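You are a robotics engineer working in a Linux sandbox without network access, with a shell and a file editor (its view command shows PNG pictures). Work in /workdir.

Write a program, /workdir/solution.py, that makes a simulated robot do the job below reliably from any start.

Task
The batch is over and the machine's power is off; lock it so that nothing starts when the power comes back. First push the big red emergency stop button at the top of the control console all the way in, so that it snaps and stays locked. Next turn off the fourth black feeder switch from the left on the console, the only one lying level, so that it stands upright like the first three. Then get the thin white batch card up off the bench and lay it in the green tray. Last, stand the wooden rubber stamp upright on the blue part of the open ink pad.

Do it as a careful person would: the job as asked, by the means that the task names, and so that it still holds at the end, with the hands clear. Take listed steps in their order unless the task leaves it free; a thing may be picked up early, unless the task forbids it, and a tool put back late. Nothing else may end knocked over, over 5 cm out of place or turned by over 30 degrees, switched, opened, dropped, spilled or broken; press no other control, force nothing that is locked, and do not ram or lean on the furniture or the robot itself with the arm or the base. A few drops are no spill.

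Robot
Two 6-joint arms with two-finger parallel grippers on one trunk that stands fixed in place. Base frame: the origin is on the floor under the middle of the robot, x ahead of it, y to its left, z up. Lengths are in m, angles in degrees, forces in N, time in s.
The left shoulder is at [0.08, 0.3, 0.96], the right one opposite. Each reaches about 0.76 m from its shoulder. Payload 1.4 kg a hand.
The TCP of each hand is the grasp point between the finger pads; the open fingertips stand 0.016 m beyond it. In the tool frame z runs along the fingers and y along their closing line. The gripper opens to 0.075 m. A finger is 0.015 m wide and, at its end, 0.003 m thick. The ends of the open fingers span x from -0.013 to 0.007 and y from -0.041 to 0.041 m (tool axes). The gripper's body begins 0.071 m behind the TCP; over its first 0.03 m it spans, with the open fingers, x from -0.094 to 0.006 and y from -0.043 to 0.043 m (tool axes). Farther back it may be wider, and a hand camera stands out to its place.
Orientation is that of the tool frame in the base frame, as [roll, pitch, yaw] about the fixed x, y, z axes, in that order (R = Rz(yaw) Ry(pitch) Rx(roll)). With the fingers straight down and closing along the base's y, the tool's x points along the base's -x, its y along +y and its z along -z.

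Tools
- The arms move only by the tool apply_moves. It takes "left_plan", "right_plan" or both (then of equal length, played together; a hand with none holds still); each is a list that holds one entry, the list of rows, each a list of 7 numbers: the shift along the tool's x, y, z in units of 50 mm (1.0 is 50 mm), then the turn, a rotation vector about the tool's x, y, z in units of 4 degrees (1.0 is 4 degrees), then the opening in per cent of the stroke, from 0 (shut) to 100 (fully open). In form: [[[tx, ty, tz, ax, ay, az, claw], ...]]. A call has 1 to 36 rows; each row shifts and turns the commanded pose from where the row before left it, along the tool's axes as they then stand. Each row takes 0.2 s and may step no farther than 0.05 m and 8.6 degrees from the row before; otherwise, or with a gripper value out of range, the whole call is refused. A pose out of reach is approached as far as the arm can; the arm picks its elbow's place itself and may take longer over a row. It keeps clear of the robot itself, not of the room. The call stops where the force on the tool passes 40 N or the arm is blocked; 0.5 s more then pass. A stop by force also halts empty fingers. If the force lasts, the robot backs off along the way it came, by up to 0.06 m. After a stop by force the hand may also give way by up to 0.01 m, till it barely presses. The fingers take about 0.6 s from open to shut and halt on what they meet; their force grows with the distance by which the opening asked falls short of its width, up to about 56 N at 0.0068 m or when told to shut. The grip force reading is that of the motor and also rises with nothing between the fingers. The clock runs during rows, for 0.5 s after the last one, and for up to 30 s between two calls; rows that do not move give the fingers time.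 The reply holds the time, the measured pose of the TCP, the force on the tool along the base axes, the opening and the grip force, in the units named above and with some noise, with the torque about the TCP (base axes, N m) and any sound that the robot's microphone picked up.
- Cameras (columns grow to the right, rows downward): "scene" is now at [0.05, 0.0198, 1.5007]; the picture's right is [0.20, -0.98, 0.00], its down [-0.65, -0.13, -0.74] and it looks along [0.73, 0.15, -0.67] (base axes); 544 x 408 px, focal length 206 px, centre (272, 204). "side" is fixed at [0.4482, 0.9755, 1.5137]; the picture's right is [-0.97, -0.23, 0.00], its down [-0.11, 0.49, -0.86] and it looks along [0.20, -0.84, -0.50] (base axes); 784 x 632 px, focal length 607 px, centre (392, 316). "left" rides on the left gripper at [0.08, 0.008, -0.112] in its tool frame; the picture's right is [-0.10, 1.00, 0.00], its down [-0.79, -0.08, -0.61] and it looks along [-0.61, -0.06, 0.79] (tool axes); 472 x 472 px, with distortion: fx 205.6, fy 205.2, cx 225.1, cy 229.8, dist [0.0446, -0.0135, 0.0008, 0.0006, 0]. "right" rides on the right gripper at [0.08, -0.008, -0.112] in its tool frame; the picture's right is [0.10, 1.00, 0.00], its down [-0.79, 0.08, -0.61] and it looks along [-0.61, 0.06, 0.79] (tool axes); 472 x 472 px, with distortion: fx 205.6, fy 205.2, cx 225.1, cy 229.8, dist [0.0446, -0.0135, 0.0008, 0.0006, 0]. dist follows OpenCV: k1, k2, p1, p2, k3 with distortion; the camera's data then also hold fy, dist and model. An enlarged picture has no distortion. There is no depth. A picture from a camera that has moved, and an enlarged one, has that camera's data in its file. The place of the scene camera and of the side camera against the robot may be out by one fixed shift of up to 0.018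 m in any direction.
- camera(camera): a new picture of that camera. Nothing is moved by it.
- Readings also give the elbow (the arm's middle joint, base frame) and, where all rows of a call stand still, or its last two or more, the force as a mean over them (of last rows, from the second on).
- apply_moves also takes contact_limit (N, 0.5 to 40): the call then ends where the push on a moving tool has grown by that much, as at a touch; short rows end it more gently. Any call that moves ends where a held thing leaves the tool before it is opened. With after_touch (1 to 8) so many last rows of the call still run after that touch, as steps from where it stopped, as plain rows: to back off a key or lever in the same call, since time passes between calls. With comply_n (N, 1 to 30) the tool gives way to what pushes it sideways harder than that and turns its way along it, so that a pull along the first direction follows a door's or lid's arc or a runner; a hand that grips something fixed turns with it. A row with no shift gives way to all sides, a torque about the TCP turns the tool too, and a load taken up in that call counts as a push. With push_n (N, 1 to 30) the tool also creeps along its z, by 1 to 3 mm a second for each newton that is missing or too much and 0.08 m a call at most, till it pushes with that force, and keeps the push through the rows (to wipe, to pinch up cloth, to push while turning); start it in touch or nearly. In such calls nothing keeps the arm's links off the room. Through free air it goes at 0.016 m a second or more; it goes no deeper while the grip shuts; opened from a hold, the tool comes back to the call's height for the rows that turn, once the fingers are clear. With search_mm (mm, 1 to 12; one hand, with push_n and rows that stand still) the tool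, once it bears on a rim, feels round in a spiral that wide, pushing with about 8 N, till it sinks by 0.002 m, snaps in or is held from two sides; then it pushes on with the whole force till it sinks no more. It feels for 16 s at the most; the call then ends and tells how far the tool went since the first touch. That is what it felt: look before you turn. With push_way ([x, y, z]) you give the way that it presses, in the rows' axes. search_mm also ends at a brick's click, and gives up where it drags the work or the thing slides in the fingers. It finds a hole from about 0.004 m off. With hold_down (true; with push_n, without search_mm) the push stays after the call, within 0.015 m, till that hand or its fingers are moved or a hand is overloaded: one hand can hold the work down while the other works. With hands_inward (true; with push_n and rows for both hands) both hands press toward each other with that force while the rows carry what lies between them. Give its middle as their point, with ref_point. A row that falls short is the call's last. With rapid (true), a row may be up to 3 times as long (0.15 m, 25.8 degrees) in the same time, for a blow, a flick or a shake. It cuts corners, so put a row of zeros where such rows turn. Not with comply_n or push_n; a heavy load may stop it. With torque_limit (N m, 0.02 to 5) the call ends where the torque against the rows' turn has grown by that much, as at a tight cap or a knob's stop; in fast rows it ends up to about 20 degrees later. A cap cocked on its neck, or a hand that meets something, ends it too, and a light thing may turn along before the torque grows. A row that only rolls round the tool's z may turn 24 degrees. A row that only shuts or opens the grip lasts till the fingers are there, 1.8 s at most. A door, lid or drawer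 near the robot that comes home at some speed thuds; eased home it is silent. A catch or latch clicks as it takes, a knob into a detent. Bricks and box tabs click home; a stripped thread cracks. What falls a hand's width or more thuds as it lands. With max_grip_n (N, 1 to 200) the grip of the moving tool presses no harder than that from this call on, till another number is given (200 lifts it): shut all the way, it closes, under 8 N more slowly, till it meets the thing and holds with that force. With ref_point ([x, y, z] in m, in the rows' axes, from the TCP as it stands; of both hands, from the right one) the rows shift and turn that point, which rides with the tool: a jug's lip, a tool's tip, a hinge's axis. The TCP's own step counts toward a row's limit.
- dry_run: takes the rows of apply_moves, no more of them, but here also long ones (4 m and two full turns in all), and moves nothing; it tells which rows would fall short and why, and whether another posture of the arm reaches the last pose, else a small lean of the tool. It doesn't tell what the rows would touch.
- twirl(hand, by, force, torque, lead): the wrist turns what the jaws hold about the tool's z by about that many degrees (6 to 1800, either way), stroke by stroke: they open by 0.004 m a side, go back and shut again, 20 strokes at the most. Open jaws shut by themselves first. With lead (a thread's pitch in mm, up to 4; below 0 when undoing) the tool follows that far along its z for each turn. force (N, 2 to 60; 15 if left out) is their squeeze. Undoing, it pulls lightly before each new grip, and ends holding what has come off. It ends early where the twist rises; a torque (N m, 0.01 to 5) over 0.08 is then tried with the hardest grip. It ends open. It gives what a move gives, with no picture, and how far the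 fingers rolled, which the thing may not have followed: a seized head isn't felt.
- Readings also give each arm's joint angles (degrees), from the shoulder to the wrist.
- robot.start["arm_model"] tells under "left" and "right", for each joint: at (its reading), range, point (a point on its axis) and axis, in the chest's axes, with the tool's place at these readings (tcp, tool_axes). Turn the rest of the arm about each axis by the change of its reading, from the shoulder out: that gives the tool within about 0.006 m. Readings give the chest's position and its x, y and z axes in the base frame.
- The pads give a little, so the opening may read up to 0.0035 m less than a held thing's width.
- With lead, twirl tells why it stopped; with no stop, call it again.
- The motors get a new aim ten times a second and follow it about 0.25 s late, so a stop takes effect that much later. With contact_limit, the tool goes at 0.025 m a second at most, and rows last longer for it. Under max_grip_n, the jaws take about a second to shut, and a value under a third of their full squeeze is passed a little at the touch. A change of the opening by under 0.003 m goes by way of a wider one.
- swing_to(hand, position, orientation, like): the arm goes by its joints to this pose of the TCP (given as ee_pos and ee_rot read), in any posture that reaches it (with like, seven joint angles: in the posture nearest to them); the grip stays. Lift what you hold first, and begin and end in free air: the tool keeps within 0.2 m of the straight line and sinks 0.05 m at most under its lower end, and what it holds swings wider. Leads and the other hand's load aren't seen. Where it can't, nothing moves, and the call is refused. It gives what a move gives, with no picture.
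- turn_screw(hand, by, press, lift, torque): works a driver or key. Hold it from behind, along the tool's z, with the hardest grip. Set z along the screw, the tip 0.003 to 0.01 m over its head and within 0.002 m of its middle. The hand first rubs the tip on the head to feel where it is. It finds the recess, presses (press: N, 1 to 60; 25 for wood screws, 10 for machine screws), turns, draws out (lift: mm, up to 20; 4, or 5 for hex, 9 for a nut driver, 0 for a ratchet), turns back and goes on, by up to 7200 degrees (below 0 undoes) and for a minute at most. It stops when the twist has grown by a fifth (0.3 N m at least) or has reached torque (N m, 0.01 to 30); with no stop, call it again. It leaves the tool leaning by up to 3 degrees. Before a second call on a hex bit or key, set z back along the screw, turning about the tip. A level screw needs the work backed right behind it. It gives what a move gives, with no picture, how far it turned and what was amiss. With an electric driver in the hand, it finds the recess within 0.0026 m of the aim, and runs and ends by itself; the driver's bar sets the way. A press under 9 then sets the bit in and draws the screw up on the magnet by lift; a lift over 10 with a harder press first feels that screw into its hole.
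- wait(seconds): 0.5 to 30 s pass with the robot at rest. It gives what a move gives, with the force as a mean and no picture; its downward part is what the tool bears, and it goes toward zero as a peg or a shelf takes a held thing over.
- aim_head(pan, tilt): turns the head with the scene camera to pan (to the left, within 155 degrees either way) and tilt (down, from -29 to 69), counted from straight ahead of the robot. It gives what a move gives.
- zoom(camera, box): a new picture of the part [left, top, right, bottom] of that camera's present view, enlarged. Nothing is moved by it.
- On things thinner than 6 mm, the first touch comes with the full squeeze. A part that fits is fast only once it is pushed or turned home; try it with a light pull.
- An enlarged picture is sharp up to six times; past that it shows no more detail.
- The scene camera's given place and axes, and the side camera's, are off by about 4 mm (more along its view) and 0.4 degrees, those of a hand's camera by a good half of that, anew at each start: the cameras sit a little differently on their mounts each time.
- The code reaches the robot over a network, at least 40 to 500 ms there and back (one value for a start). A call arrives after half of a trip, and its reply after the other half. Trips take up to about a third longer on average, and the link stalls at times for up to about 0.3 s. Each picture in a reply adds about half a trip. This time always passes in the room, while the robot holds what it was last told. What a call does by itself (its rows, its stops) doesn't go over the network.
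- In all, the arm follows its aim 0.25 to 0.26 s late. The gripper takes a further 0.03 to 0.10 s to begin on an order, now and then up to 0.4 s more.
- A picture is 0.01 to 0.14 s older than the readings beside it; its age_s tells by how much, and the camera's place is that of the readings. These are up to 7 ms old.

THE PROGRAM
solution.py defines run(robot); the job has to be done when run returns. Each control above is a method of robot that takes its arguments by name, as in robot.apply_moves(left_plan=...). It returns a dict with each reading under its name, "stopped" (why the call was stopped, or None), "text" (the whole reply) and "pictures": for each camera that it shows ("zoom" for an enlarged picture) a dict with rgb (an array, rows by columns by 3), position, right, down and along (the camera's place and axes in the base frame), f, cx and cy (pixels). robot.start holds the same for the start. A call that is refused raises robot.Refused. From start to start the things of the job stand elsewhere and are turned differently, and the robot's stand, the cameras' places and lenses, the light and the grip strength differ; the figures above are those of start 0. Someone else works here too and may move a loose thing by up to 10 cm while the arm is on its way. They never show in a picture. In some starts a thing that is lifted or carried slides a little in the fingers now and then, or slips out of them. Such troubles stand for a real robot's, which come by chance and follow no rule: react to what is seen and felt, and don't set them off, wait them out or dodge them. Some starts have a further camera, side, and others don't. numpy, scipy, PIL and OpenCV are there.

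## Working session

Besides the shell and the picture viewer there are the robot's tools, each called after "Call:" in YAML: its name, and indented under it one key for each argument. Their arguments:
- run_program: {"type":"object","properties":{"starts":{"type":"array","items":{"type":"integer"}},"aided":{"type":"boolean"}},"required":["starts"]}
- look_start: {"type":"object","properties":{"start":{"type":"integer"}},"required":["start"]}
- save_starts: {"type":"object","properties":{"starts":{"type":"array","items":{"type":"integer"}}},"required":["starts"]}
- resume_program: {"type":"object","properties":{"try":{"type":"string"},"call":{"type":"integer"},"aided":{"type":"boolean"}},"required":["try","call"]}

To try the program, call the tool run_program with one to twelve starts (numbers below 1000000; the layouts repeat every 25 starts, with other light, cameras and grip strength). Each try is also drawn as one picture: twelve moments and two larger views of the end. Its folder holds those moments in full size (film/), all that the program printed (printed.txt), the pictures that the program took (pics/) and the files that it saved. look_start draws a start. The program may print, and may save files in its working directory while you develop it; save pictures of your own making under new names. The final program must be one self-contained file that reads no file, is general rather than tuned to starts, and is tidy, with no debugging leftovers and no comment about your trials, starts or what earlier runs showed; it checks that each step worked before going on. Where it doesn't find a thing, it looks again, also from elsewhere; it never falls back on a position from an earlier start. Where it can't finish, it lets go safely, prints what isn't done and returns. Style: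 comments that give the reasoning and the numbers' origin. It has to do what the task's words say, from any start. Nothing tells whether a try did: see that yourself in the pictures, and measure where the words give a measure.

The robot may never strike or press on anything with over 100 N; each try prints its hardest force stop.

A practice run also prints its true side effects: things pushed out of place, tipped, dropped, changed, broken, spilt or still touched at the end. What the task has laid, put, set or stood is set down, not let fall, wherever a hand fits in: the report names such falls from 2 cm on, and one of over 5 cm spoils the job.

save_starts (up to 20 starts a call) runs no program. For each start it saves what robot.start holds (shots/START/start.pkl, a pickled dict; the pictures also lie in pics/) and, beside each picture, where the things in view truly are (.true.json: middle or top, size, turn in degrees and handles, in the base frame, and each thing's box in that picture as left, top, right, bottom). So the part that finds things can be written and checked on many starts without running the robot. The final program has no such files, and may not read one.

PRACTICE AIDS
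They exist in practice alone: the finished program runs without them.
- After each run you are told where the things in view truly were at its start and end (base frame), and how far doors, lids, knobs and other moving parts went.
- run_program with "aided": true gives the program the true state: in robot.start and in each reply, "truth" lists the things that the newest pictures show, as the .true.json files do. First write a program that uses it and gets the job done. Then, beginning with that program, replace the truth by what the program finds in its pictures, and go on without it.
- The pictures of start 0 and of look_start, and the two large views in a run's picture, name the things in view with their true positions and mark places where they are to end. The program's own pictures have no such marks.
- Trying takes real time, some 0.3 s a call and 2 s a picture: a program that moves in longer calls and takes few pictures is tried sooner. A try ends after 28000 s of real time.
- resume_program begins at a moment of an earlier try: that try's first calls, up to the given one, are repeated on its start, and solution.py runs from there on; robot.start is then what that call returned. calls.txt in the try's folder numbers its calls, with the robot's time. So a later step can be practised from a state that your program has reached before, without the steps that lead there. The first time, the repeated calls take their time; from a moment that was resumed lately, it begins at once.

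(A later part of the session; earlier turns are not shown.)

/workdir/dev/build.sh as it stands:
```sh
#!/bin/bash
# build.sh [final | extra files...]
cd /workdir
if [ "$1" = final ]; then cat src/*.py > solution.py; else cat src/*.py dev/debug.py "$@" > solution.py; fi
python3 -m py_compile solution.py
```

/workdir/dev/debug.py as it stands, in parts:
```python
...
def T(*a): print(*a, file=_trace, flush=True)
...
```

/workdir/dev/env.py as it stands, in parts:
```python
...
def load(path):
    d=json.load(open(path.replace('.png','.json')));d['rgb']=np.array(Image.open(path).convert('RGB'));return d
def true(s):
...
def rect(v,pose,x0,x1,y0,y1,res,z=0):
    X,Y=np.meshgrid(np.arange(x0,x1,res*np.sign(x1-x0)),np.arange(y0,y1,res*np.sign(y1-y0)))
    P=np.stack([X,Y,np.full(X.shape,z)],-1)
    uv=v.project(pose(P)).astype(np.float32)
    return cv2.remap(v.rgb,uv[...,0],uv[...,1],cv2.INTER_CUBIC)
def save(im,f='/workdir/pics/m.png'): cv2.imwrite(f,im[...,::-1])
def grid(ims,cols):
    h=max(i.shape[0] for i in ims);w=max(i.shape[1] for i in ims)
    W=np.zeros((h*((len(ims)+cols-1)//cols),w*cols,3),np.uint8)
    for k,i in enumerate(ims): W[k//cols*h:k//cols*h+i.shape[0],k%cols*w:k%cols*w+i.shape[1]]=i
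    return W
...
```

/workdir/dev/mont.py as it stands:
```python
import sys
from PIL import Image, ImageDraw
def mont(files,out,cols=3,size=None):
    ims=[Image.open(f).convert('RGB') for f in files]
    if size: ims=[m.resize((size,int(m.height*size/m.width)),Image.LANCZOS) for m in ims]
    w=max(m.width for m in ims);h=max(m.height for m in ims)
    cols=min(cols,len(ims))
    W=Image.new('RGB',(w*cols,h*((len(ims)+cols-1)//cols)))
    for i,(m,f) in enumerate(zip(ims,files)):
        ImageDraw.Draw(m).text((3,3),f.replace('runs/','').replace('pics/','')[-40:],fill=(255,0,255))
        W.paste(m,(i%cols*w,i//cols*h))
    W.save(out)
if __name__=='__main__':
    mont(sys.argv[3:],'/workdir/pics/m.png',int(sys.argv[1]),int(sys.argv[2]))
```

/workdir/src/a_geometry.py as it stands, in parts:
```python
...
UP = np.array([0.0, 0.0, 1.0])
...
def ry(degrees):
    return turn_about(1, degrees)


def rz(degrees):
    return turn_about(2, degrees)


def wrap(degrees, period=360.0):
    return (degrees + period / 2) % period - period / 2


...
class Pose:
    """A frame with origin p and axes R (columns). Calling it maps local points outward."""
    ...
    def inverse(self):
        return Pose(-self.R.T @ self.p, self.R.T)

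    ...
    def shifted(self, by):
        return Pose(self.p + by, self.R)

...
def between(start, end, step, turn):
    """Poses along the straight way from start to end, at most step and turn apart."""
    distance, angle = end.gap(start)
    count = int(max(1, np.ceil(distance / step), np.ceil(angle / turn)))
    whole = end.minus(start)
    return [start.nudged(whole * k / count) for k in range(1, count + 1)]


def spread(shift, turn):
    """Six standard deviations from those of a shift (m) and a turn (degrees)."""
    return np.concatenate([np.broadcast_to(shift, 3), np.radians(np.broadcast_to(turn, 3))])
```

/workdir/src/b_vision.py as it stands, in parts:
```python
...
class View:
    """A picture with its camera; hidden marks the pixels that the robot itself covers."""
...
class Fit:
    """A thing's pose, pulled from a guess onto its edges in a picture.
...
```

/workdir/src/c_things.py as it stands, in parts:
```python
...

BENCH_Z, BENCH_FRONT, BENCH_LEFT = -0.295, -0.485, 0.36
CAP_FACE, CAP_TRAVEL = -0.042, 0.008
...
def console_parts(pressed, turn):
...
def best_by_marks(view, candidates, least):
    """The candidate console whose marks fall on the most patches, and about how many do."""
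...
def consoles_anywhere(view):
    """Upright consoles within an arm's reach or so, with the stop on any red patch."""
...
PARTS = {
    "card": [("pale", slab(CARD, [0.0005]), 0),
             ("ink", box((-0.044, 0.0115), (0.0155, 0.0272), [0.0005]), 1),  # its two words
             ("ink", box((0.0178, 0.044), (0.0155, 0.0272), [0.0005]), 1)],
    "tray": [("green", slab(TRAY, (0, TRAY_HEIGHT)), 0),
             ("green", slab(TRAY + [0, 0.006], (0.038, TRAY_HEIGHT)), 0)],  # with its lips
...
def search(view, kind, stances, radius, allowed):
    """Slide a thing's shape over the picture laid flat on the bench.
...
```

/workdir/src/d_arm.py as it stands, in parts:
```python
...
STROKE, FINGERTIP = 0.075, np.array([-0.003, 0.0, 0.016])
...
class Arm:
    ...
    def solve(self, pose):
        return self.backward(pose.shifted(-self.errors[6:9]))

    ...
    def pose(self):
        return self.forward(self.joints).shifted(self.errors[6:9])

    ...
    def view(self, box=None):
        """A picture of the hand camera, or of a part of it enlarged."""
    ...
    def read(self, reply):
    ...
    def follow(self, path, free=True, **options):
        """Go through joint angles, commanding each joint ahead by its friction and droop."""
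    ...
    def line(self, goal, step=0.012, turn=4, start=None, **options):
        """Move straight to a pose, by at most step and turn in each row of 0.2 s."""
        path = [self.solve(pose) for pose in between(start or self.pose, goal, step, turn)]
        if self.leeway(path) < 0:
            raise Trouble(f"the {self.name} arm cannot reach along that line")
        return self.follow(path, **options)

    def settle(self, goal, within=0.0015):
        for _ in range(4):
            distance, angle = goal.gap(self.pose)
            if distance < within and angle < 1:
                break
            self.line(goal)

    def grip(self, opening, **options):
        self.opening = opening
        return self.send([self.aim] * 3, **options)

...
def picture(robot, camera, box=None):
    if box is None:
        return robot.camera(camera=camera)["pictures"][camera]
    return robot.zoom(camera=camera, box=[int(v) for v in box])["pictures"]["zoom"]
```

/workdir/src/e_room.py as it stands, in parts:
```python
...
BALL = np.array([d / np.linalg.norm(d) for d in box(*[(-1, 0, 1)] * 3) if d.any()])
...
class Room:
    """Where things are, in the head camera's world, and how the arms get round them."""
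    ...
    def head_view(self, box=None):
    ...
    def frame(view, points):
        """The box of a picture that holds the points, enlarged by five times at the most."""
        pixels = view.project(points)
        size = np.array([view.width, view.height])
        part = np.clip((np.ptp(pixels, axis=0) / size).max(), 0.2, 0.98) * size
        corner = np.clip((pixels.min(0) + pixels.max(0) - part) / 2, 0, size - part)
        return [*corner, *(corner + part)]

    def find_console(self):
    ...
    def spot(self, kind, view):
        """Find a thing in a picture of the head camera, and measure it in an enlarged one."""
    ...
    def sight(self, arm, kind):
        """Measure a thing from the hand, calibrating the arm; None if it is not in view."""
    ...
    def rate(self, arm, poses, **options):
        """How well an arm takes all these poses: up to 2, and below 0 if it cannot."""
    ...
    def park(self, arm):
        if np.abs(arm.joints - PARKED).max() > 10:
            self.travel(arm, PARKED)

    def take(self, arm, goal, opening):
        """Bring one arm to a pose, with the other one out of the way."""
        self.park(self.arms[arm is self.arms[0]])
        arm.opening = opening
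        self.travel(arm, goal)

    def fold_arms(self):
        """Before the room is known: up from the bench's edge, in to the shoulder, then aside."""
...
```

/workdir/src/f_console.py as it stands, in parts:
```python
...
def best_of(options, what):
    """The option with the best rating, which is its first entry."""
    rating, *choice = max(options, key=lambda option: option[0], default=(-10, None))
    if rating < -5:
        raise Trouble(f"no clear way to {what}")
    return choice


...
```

View /workdir/pics/m.png

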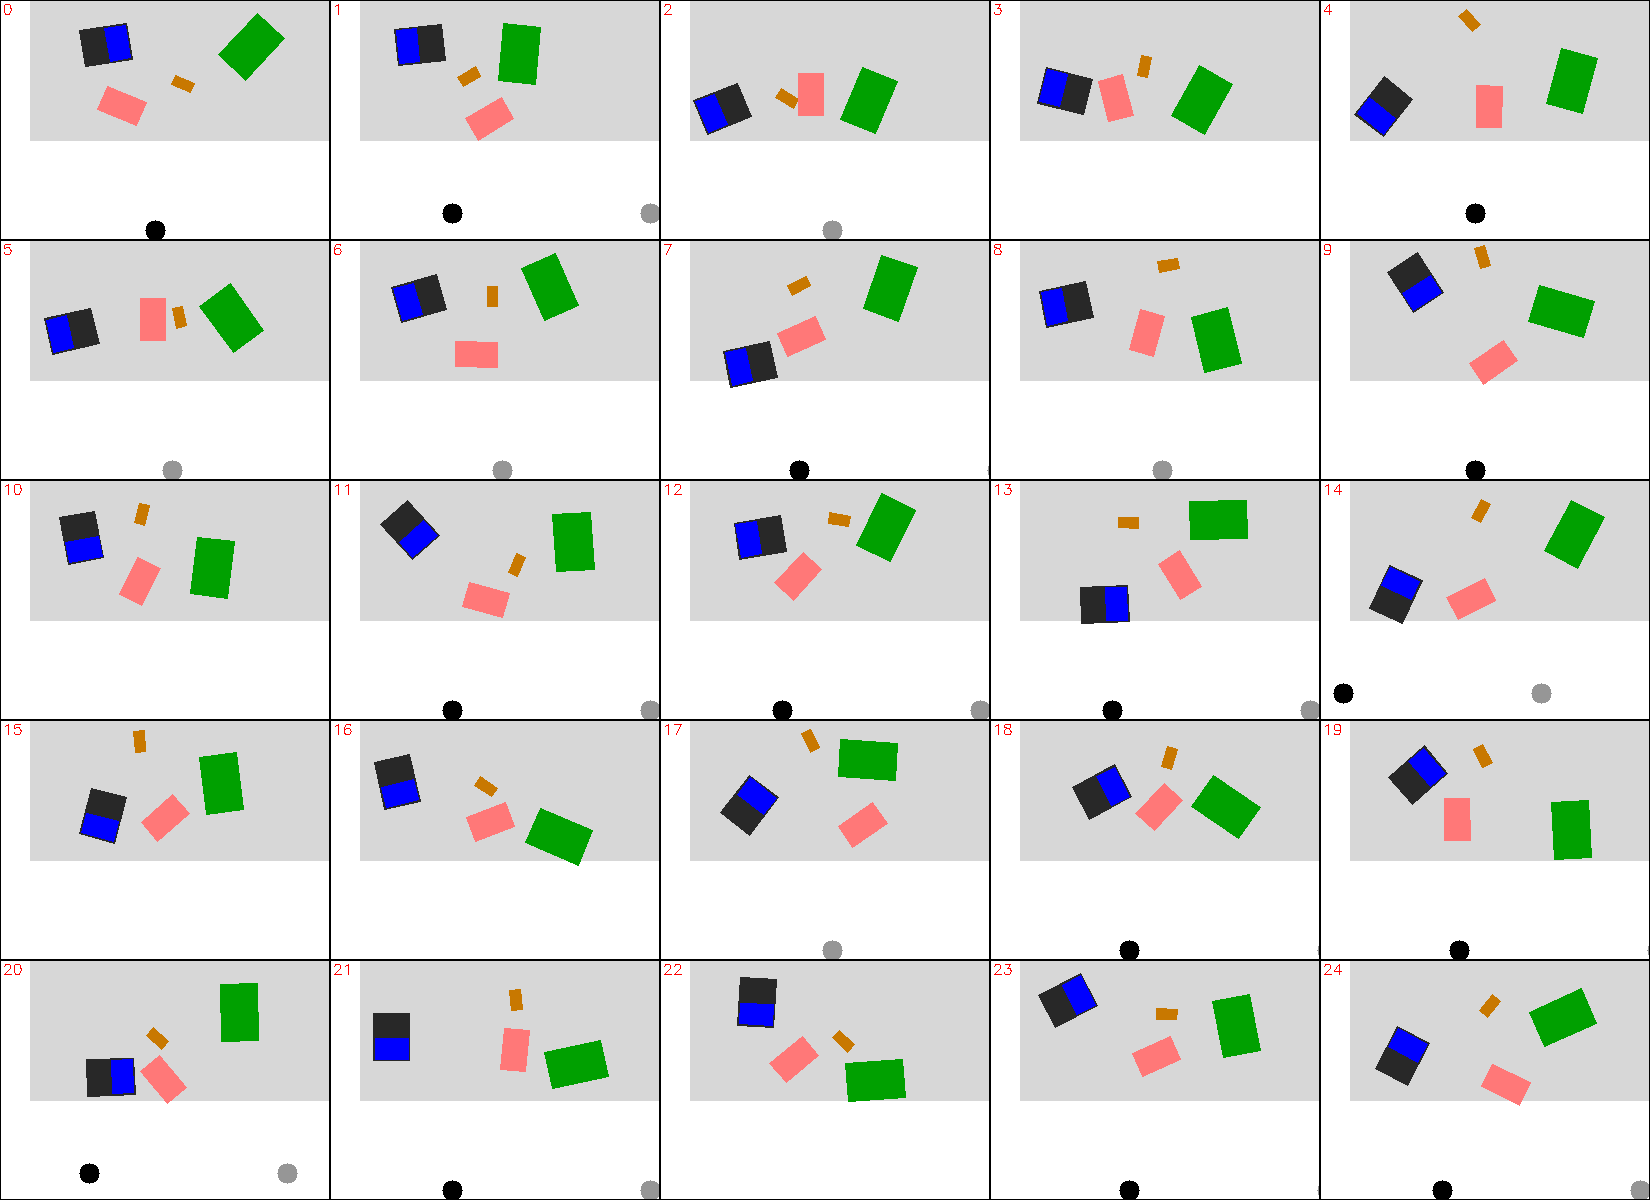

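```bash
cd /workdir && python3 - <<'E'
exec(open('dev/env.py').read())
ims=[]
for s in (0,1,3,7,9,16):
    t=true(s)
    v=View(load(f'shots/{s}/pics/000_scene.png'))
    score,guess=best_by_marks(v,consoles_anywhere(v),5)
    f=Fit(v,console_parts(0,90),guess,guess,spread(0.1,(0.5,0.5,20)))
    c=t['console']
    # align with the card rather than the console
    sc,g=search(v,'card',[Pose(t['card'].p,t['card'].R)],0.04,lambda p:np.ones(p.shape[:-1],bool))
    c=c.shifted(g.p-t['card'].p)
    im=rect(v,c,-0.40,-0.56,0.45,-0.45,0.001,BENCH_Z).transpose(1,0,2).copy()
    for x in (-0.46,-0.48,-0.5,-0.52): 
        for k in range(0,900,60): cv2.line(im,(k,int((-0.4-x)*1000)),(k+8,int((-0.4-x)*1000)),(255,0,0),1)
    ims.append(im)
save(grid(ims,1))
E
```

```text
(no output)
```

View /workdir/pics/m.png

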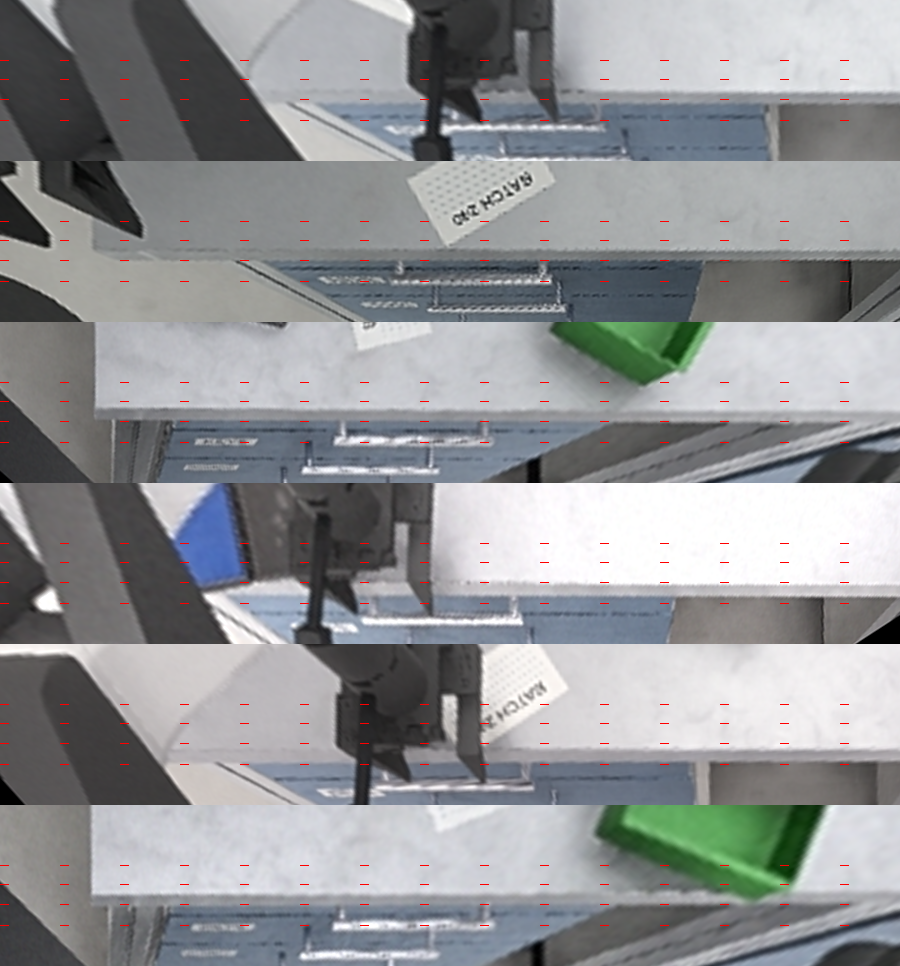

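```bash
cd /workdir && sed -i 's/BENCH_Z, BENCH_FRONT, BENCH_LEFT = -0.295, -0.485, 0.36/BENCH_Z, BENCH_FRONT, BENCH_LEFT = -0.295, -0.489, 0.36/' src/c_things.py && cat >> dev/debug.py <<'E'
def TRUTH(room, label, names=('index card',), zoom=None):
    r = room.robot.camera(camera='scene')
    for t in r.get('truth', []):
        if t['name'] in names: T('   TRUTH', label, {k: v for k, v in t.items() if k in ('name', 'centre', 'size', 'yaw', 'tilt', 'foot_top_z', 'top')})
def SHOT(room, label, point, size=0.13, cams=('scene', 'side')):
    for cam in cams:
        try:
            p = room.robot.start['pictures'].get(cam)
            if p is None: continue
            if cam == 'scene': p = picture(room.robot, cam)
            v = View(p); z = picture(room.robot, cam, Room.frame(v, point + size * BALL))
            cv2.imwrite('s_%s_%s.jpg' % (label, cam), np.asarray(z['rgb'])[..., ::-1])
        except room.robot.Refused as e: T('refused', e)
def HAND(arm, label):
    cv2.imwrite('s_%s_hand.jpg' % label, arm.view().rgb[..., ::-1])
E
sed -i 's/def HAND(/def HANDSHOT(/' dev/debug.py
cat > dev/x2.py <<'E'
def run(robot):
    room=Room(robot);room.fold_arms();room.find_console();T(room.console.p,room.console.yaw)
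    v=room.head_view()
    for k in PARTS: room.spot(k,v)
    TRUTH(room,'start')
    c=room.console;card=room.things['card'];L=c.inverse()*card
    goal=c*Pose([BENCH_FRONT+0.016,L.p[1],BENCH_Z],rz(L.yaw+wrap(90-L.yaw,180)))
    opts=[]
    for arm,side,pitch in itertools.product(room.arms,(90,-90),(180,170,160)):
        tip=Pose([0,0,0],rz(side)@ry(pitch))*Pose(-FINGERTIP)
        poses=[(p*tip) for p in [card]+between(card,goal,0.03,15)]
        r=room.rate(arm,poses+[poses[0].shifted(0.07*UP)],width=0.07,touching=True)
        opts.append((r-abs(pitch-180)/60,arm,side,pitch,tip))
    arm,side,pitch,tip=best_of(opts,'drag')
    room.take(arm,(card*tip).shifted(0.07*UP),0.07)
    card=room.sight(arm,'card') or card
    arm.line((card*tip).shifted(0.02*UP))
    card=room.sight(arm,'card') or card
    HANDSHOT(arm,'a')
    for d in (0.004,0.0,-0.004,-0.008):
        arm.line((card*tip).shifted(d*UP),step=0.004,free=False,start=(card*tip).shifted((d+0.004)*UP) if d<0.004 else None)
    SHOT(room,'b',card.p);HANDSHOT(arm,'b')
    goal=Pose(goal.p,card.R@rz(wrap(goal.yaw-card.yaw,180)))
    path=[arm.solve((p*tip).shifted(-0.008*UP)) for p in between(card,goal,0.006,4)]
    for part in np.array_split(path,3):
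        arm.follow(part,free=False)
    SHOT(room,'c',goal.p);HANDSHOT(arm,'c')
    arm.line(arm.pose.shifted(0.06*UP))
    T('goal',goal.p,goal.yaw)
    room.things['card']=goal
    room.park(arm)
    TRUTH(room,'dragged');SHOT(room,'d',goal.p)
    card=room.spot('card',room.head_view())
    L=c.inverse()*card
    opts=[]
    for arm,th,phi,roll in itertools.product(room.arms,(0,10,-10,20,-20,30,-30),(0,5,10,15),(90,-90)):
        g=c*Pose([BENCH_FRONT-0.02,L.p[1],BENCH_Z+0.0005],rz(th)@ry(90+phi)@rz(roll))
        poses=[g,g*Pose([0,0,-0.03]),g.shifted(0.06*UP)]
        opts.append((room.rate(arm,poses,width=0.025,touching=True)-abs(th)/40-phi/20,arm,th,phi,roll,g))
    arm,th,phi,roll,g=best_of(opts,'pinch')
    room.take(arm,(g*Pose([0,0,-0.03])).shifted(0.06*UP),0.025)
    HANDSHOT(arm,'e')
    room.sight(arm,'card')
    arm.line(g*Pose([0,0,-0.03]));arm.settle(g*Pose([0,0,-0.03]))
    HANDSHOT(arm,'f');SHOT(room,'f',g.p)
    arm.line(g,step=0.005)
    HANDSHOT(arm,'g')
    arm.grip(0,max_grip_n=30)
    HANDSHOT(arm,'h');SHOT(room,'h',g.p);TRUTH(room,'gripped')
    arm.line(g.shifted(0.08*UP),step=0.005)
    HANDSHOT(arm,'i');SHOT(room,'i',arm.pose.p);TRUTH(room,'lifted')
E
dev/build.sh dev/x2.py
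```

```text
(no output)
```

Call:
run_program:
  starts: [4,0]
  aided: true

```text
start 4: the program crashed; ended at 48 s after 46 calls; force stops 0; side effects: none; picture: runs/010_start4/film.png
truly, at the start (base frame, m): emergency stop middle [0.738, 0.32, 1.175], slid to 0.0 (shut 0.0, open 0.008); end cap feeder switch middle [0.757, 0.417, 1.015], turned to 90.0 degrees (shut 0.0, open 90.0); index card middle [0.385, 0.259, 0.88], turned 179.0 degrees; passed tray middle [0.463, 0.008, 0.9], turned 165.0 degrees; rubber stamp middle [0.646, 0.319, 0.919], turned -138.0 degrees; ink pad top [0.357, 0.6, 0.894], turned -128.0 degrees; ink pad middle [0.385, 0.578, 0.888], turned -128.0 degrees; kitchen scale tare button middle [0.564, -0.415, 0.899], slid to -0.0 (shut 0.0, open 0.002); tools drawer middle [0.531, 0.32, 0.766], slid to 0.0 (shut 0.0, open 0.4); kitchen scale middle [0.65, -0.36, 0.889], turned -90.0 degrees; left cupboard door middle [0.319, -0.573, 0.466], turned to 0.0 degrees (shut 0.0, open 110.0)
truly, at the end (base frame, m): emergency stop middle [0.738, 0.32, 1.175], slid to 0.0 (shut 0.0, open 0.008); end cap feeder switch middle [0.757, 0.417, 1.015], turned to 90.0 degrees (shut 0.0, open 90.0); index card middle [0.341, 0.283, 0.88], turned 157.0 degrees; passed tray middle [0.463, 0.008, 0.9], turned 165.0 degrees; rubber stamp middle [0.646, 0.319, 0.919], turned -138.0 degrees; ink pad top [0.357, 0.6, 0.894], turned -128.0 degrees; ink pad middle [0.385, 0.578, 0.888], turned -128.0 degrees
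truly, parts that move: emergency stop slides from 0 (shut) to 8 (open) mm: 0 at the start, 0 to 0 on the way, 0 at the end; end cap feeder switch turns from 0 (shut) to 90 (open) degrees: 90 at the start, 90 to 90 on the way, 90 at the end; kitchen scale tare button slides from 0 (shut) to 2 (open) mm: -0 at the start, -0 to -0 on the way, -0 at the end; tools drawer slides from 0 (shut) to 400 (open) mm: 0 at the start, 0 to 0 on the way, 0 at the end; left cupboard door turns from 0 (shut) to 110 (open) degrees: 0 at the start, 0 to 0 on the way, 0 at the end; left press button slides from 0 (shut) to 4 (open) mm: -0 at the start, -0 to -0 on the way, -0 at the end; keys drawer slides from 0 (shut) to 400 (open) mm: 0 at the start, 0 to 0 on the way, 0 at the end; feed rate knob turns from -120 (shut) to 120 (open) degrees: 0 at the start, 0 to 0 on the way, 0 at the end
Traceback (most recent call last):
  File "solution.py", line 1271, in run
    arm,th,phi,roll,g=best_of(opts,'pinch')
                      ~~~~~~~^^^^^^^^^^^^^^
  File "solution.py", line 1211, in b2
    return oldb(options, what)
  File "solution.py", line 1076, in best_of
    raise Trouble(f"no clear way to {what}")
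<run_path>.Trouble: no clear way to pinch

start 0: the program ran to its end; ended at 86 s after 73 calls; force stops 0; side effects: none; picture: runs/010_start0/film.png
truly, at the start (base frame, m): emergency stop middle [0.788, 0.32, 1.175], slid to 0.0 (shut 0.0, open 0.008); end cap feeder switch middle [0.807, 0.417, 1.015], turned to 90.0 degrees (shut 0.0, open 90.0); index card middle [0.438, 0.402, 0.88], turned -113.0 degrees; passed tray middle [0.617, 0.009, 0.9], turned 137.0 degrees; rubber stamp middle [0.504, 0.218, 0.919], turned 67.0 degrees; ink pad top [0.628, 0.415, 0.894], turned 9.0 degrees; tools drawer middle [0.581, 0.32, 0.766], slid to 0.0 (shut 0.0, open 0.4); ink pad middle [0.622, 0.451, 0.888], turned 9.0 degrees; keys drawer middle [0.581, 0.32, 0.651], slid to 0.0 (shut 0.0, open 0.4); kitchen scale middle [0.7, -0.36, 0.889], turned -90.0 degrees
truly, at the end (base frame, m): emergency stop middle [0.788, 0.32, 1.175], slid to 0.0 (shut 0.0, open 0.008); end cap feeder switch middle [0.807, 0.417, 1.015], turned to 90.0 degrees (shut 0.0, open 90.0); index card middle [0.376, 0.398, 0.88], turned -104.0 degrees; passed tray middle [0.617, 0.009, 0.9], turned 137.0 degrees; rubber stamp middle [0.504, 0.218, 0.919], turned 67.0 degrees; ink pad top [0.628, 0.415, 0.894], turned 9.0 degrees; ink pad middle [0.622, 0.451, 0.888], turned 9.0 degrees; tools drawer middle [0.581, 0.32, 0.766], slid to 0.0 (shut 0.0, open 0.4); keys drawer middle [0.581, 0.32, 0.651], slid to 0.0 (shut 0.0, open 0.4)
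truly, parts that move: emergency stop slides from 0 (shut) to 8 (open) mm: 0 at the start, 0 to 0 on the way, 0 at the end; end cap feeder switch turns from 0 (shut) to 90 (open) degrees: 90 at the start, 90 to 90 on the way, 90 at the end; tools drawer slides from 0 (shut) to 400 (open) mm: 0 at the start, 0 to 0 on the way, 0 at the end; keys drawer slides from 0 (shut) to 400 (open) mm: 0 at the start, 0 to 0 on the way, 0 at the end; pressure regulator turns from -120 (shut) to 120 (open) degrees: 120 at the start, 120 to 120 on the way, 120 at the end; air shut-off valve turns from 0 (shut) to 90 (open) degrees: 90 at the start, 90 to 90 on the way, 90 at the end; feed rate knob turns from -120 (shut) to 120 (open) degrees: 0 at the start, 0 to 0 on the way, 0 at the end; valve body feeder switch turns from 0 (shut) to 90 (open) degrees: 0 at the start, 0 to 0 on the way, 0 at the end
```

```bash
cd /workdir && cut -c1-230 runs/010_start0/trace.txt | tail -n +16; cd runs/010_start0; ls s_*; python3 ../../dev/mont.py 4 400 s_b_side.jpg s_b_hand.jpg s_c_side.jpg s_c_hand.jpg s_d_scene.jpg s_e_hand.jpg s_f_hand.jpg s_f_side.jpg s_h_hand.jpg s_h_side.jpg s_i_hand.jpg s_i_side.jpg
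```

```text
   search pad f 1027 score 0.81 [0.6186 0.4111 0.8777] 10
   fit #3 blue agree 0.73 n 54
   note pad [0.6174 0.4106 0.8777] 10 console frame [-0.1917  0.0934] 9
   search stamp f 206 score 0.61 [0.4936 0.2171 0.8777] 60
   search stamp f 1027 score 0.82 [0.4936 0.2151 0.8777] 60
   fit #4 wood agree 0.75 n 56
   note stamp [0.4936 0.2144 0.8777] 62 console frame [-0.3159 -0.1025] 62
   TRUTH start {'name': 'index card', 'centre': [0.438, 0.402, 0.88], 'size': [0.127, 0.076, 0.001], 'yaw': -113.0, 'tilt': 0, 'foot_top_z': [0.88, 0.881]}
   choose drag 3 of 12 [1.83, 'left', 90, 170]
  28.7 l sweep<travel<take 19 p [0.4215 0.3993 0.9627] lag [ 2.  1. -2.] F [-6. -1. -3.] tq [0.04, -0.03, 0.06] w 0.0701 0.0  
   search card f 205 score 0.76 [0.4462 0.4065 0.8777] -114
   search card f 470 score 0.72 [0.4462 0.4065 0.8777] -114
   fit #5 pale agree 0.83 n 147
   learn agree 0.83 n 147 tool moved [-9.9 -7.6 -4. ] [-1.4  3.   1.4] left [-0.2  0.5 -0.1] [-0.  -0.1 -0.5] err [ 0.   0.4  0.6  2.  -0.5  1.5] [ 1. -2.  1. -0. -0. -0.]
   note card [0.428  0.399  0.8777] -114 console frame [-0.3812  0.0821] -114
  31.8 l line<_run_code<_run_module_as_main 5 p [0.4224 0.4029 0.9116] lag [-2.  1. -4.] F [4. 1. 2.] tq [-0.01, 0.06, 0.01] w 0.0701 0.0  
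   search card f 205 score 0.57 [0.428  0.401  0.8777] -114
   search card f 351 score 0.53 [0.426  0.399  0.8777] -114
   fit #6 pale agree 0.80 n 113
   learn agree 0.80 n 113 tool moved [ 0.5 -0.9  0.1] [-0.1  0.2 -0.2] left [-0.6  0.6 -0.1] [ 0.2 -0.2  0.2] err [ 0.2  0.5  0.5  2.3 -0.5  1.5] [ 2. -2.  1. -0. -0. -0.]
   note card [0.4274 0.3996 0.8777] -114 console frame [-0.3818  0.0827] -114
  35.5 l line<_run_code<_run_module_as_main 4 p [0.4221 0.4016 0.8976] lag [-1.  1.  4.] F [8. 3. 1.] tq [0.0, 0.05, 0.02] w 0.0701 0.0  
  36.8 l line<_run_code<_run_module_as_main 2 p [0.4224 0.4035 0.8956] lag [-4.  1. -7.] F [2. 0. 5.] tq [0.02, 0.01, -0.04] w 0.0699 0.1  
  38.0 l line<_run_code<_run_module_as_main 2 p [0.4228 0.4015 0.8953] lag [ -3.  -2. -10.] F [2. 2. 5.] tq [0.02, 0.11, -0.06] w 0.0701 0.0  
  39.2 l line<_run_code<_run_module_as_main 2 p [0.4226 0.403  0.8947] lag [ -3.  -0. -14.] F [3. 1. 8.] tq [-0.01, 0.16, 0.01] w 0.0701 0.0  
  43.0 l _run_code<_run_module_as_main 6 p [0.4013 0.4029 0.8969] lag [-15.   0.  -9.] F [5. 1. 5.] tq [-0.19, 0.07, 0.0] w 0.0699 0.1  
  44.8 l _run_code<_run_module_as_main 5 p [0.374  0.4007 0.8965] lag [-17.   1.  -9.] F [4. 1. 5.] tq [-0.2, 0.01, -0.01] w 0.0701 0.0  
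  46.6 l _run_code<_run_module_as_main 5 p [0.3477 0.4008 0.8969] lag [-19.  -1. -10.] F [4. 0. 5.] tq [-0.08, 0.0, -0.05] w 0.0701 0.1  
  50.5 l line<_run_code<_run_module_as_main 6 p [0.3468 0.4003 0.9571] lag [-1.  3.  6.] F [ 1. -1. -2.] tq [-0.05, -0.04, -0.02] w 0.0701 0.1  
goal [0.3362 0.3983 0.8777] -89.8904546257971
  54.3 l sweep<travel<park 15 p [0.0406 0.5344 1.0406] lag [-2. -2. -0.] F [ 0.  1. -0.] tq [0.06, 0.06, -0.04] w 0.0701 0.0  
   TRUTH dragged {'name': 'index card', 'centre': [0.376, 0.398, 0.88], 'size': [0.127, 0.076, 0.001], 'yaw': -104.0, 'tilt': 0, 'foot_top_z': [0.88, 0.881]}
   search card f 206 score 0.64 [0.3656 0.3931 0.8777] -102
   search card f 1030 score 0.74 [0.3656 0.3931 0.8777] -102
   fit #7 pale agree 0.89 n 125
   note card [0.3662 0.3946 0.8777] -104 console frame [-0.443   0.0778] -104
   choose pinch 12 of 112 [np.float64(0.65), 'left', -20, 15, -90]
  62.2 l sweep<travel<take 14 p [0.2711 0.3988 0.9397] lag [1. 0. 1.] F [-2.  3.  1.] tq [0.04, 0.12, 0.02] w 0.0251 0.0  
   search card f 205 score 0.25 [0.3542 0.3706 0.8777] -102
   search card f 460 score 0.41 [0.3582 0.3926 0.8777] -102
   fit #8 pale agree 0.88 n 98
   learn agree 0.88 n 98 tool moved [1.1 0.5 1.2] [-1.1 -0.1  0.1] left [-2.7 -0.   0.8] [ 0.1  0.3 -0.2] err [ 0.2  0.7  0.4  2.7 -1.   1.9] [ 3. -1.  1. -0. -0.  0.]
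   note card [0.3636 0.3946 0.8777] -104 console frame [-0.4456  0.0778] -104
  65.7 l line<_run_code<_run_module_as_main 5 p [0.2752 0.4062 0.887 ] lag [-1. -2.  0.] F [-1.  0.  2.] tq [0.02, 0.07, -0.01] w 0.0251 0.1  
  66.8 l line<settle<_run_code 1 p [0.2718 0.4016 0.8844] lag [-2.  1.  0.] F [ 0. -1.  0.] tq [-0.03, -0.02, 0.01] w 0.0251 0.1  
  67.8 l line<settle<_run_code 1 p [0.2749 0.4085 0.8887] lag [-1.  3.  2.] F [ 0. -2. -2.] tq [0.0, -0.06, 0.0] w 0.0251 0.0  
  68.9 l line<settle<_run_code 1 p [0.272  0.4022 0.8847] lag [-2. -2. -1.] F [-1.  3.  1.] tq [-0.01, -0.03, -0.04] w 0.0251 0.0  
  69.9 l line<settle<_run_code 1 p [0.2726 0.4034 0.8873] lag [-1.  2.  3.] F [-0.  3. -3.] tq [0.01, 0.07, -0.03] w 0.0251 0.1  
  73.9 l line<_run_code<_run_module_as_main 7 p [0.2997 0.3939 0.8774] lag [-1. -1. -3.] F [-1.  1.  2.] tq [-0.03, -0.07, -0.06] w 0.0251 0.1  
  76.6 l grip<_run_code<_run_module_as_main 3 p [0.2992 0.3929 0.8758] lag [ 0.  1. -1.] F [-1. -1.  2.] tq [0.01, -0.06, -0.05] w 0.0 31.0 {'max_grip_n': 30} 
   TRUTH gripped {'name': 'index card', 'centre': [0.376, 0.398, 0.88], 'size': [0.127, 0.076, 0.001], 'yaw': -104.0, 'tilt': 0, 'foot_top_z': [0.88, 0.881]}
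  83.1 l line<_run_code<_run_module_as_main 17 p [0.3008 0.3941 0.9607] lag [0. 2. 2.] F [ 1. -2. -4.] tq [0.03, -0.05, 0.0] w 0.0 31.1  
   TRUTH lifted {'name': 'index card', 'centre': [0.376, 0.398, 0.88], 'size': [0.127, 0.076, 0.001], 'yaw': -104.0, 'tilt': 0, 'foot_top_z': [0.88, 0.881]}
s_a_hand.jpg
s_b_hand.jpg
s_b_scene.jpg
s_b_side.jpg
s_c_hand.jpg
s_c_scene.jpg
s_c_side.jpg
s_d_scene.jpg
s_d_side.jpg
s_e_hand.jpg
s_f_hand.jpg
s_f_scene.jpg
s_f_side.jpg
s_g_hand.jpg
s_h_hand.jpg
s_h_scene.jpg
s_h_side.jpg
s_i_hand.jpg
s_i_scene.jpg
s_i_side.jpg
```

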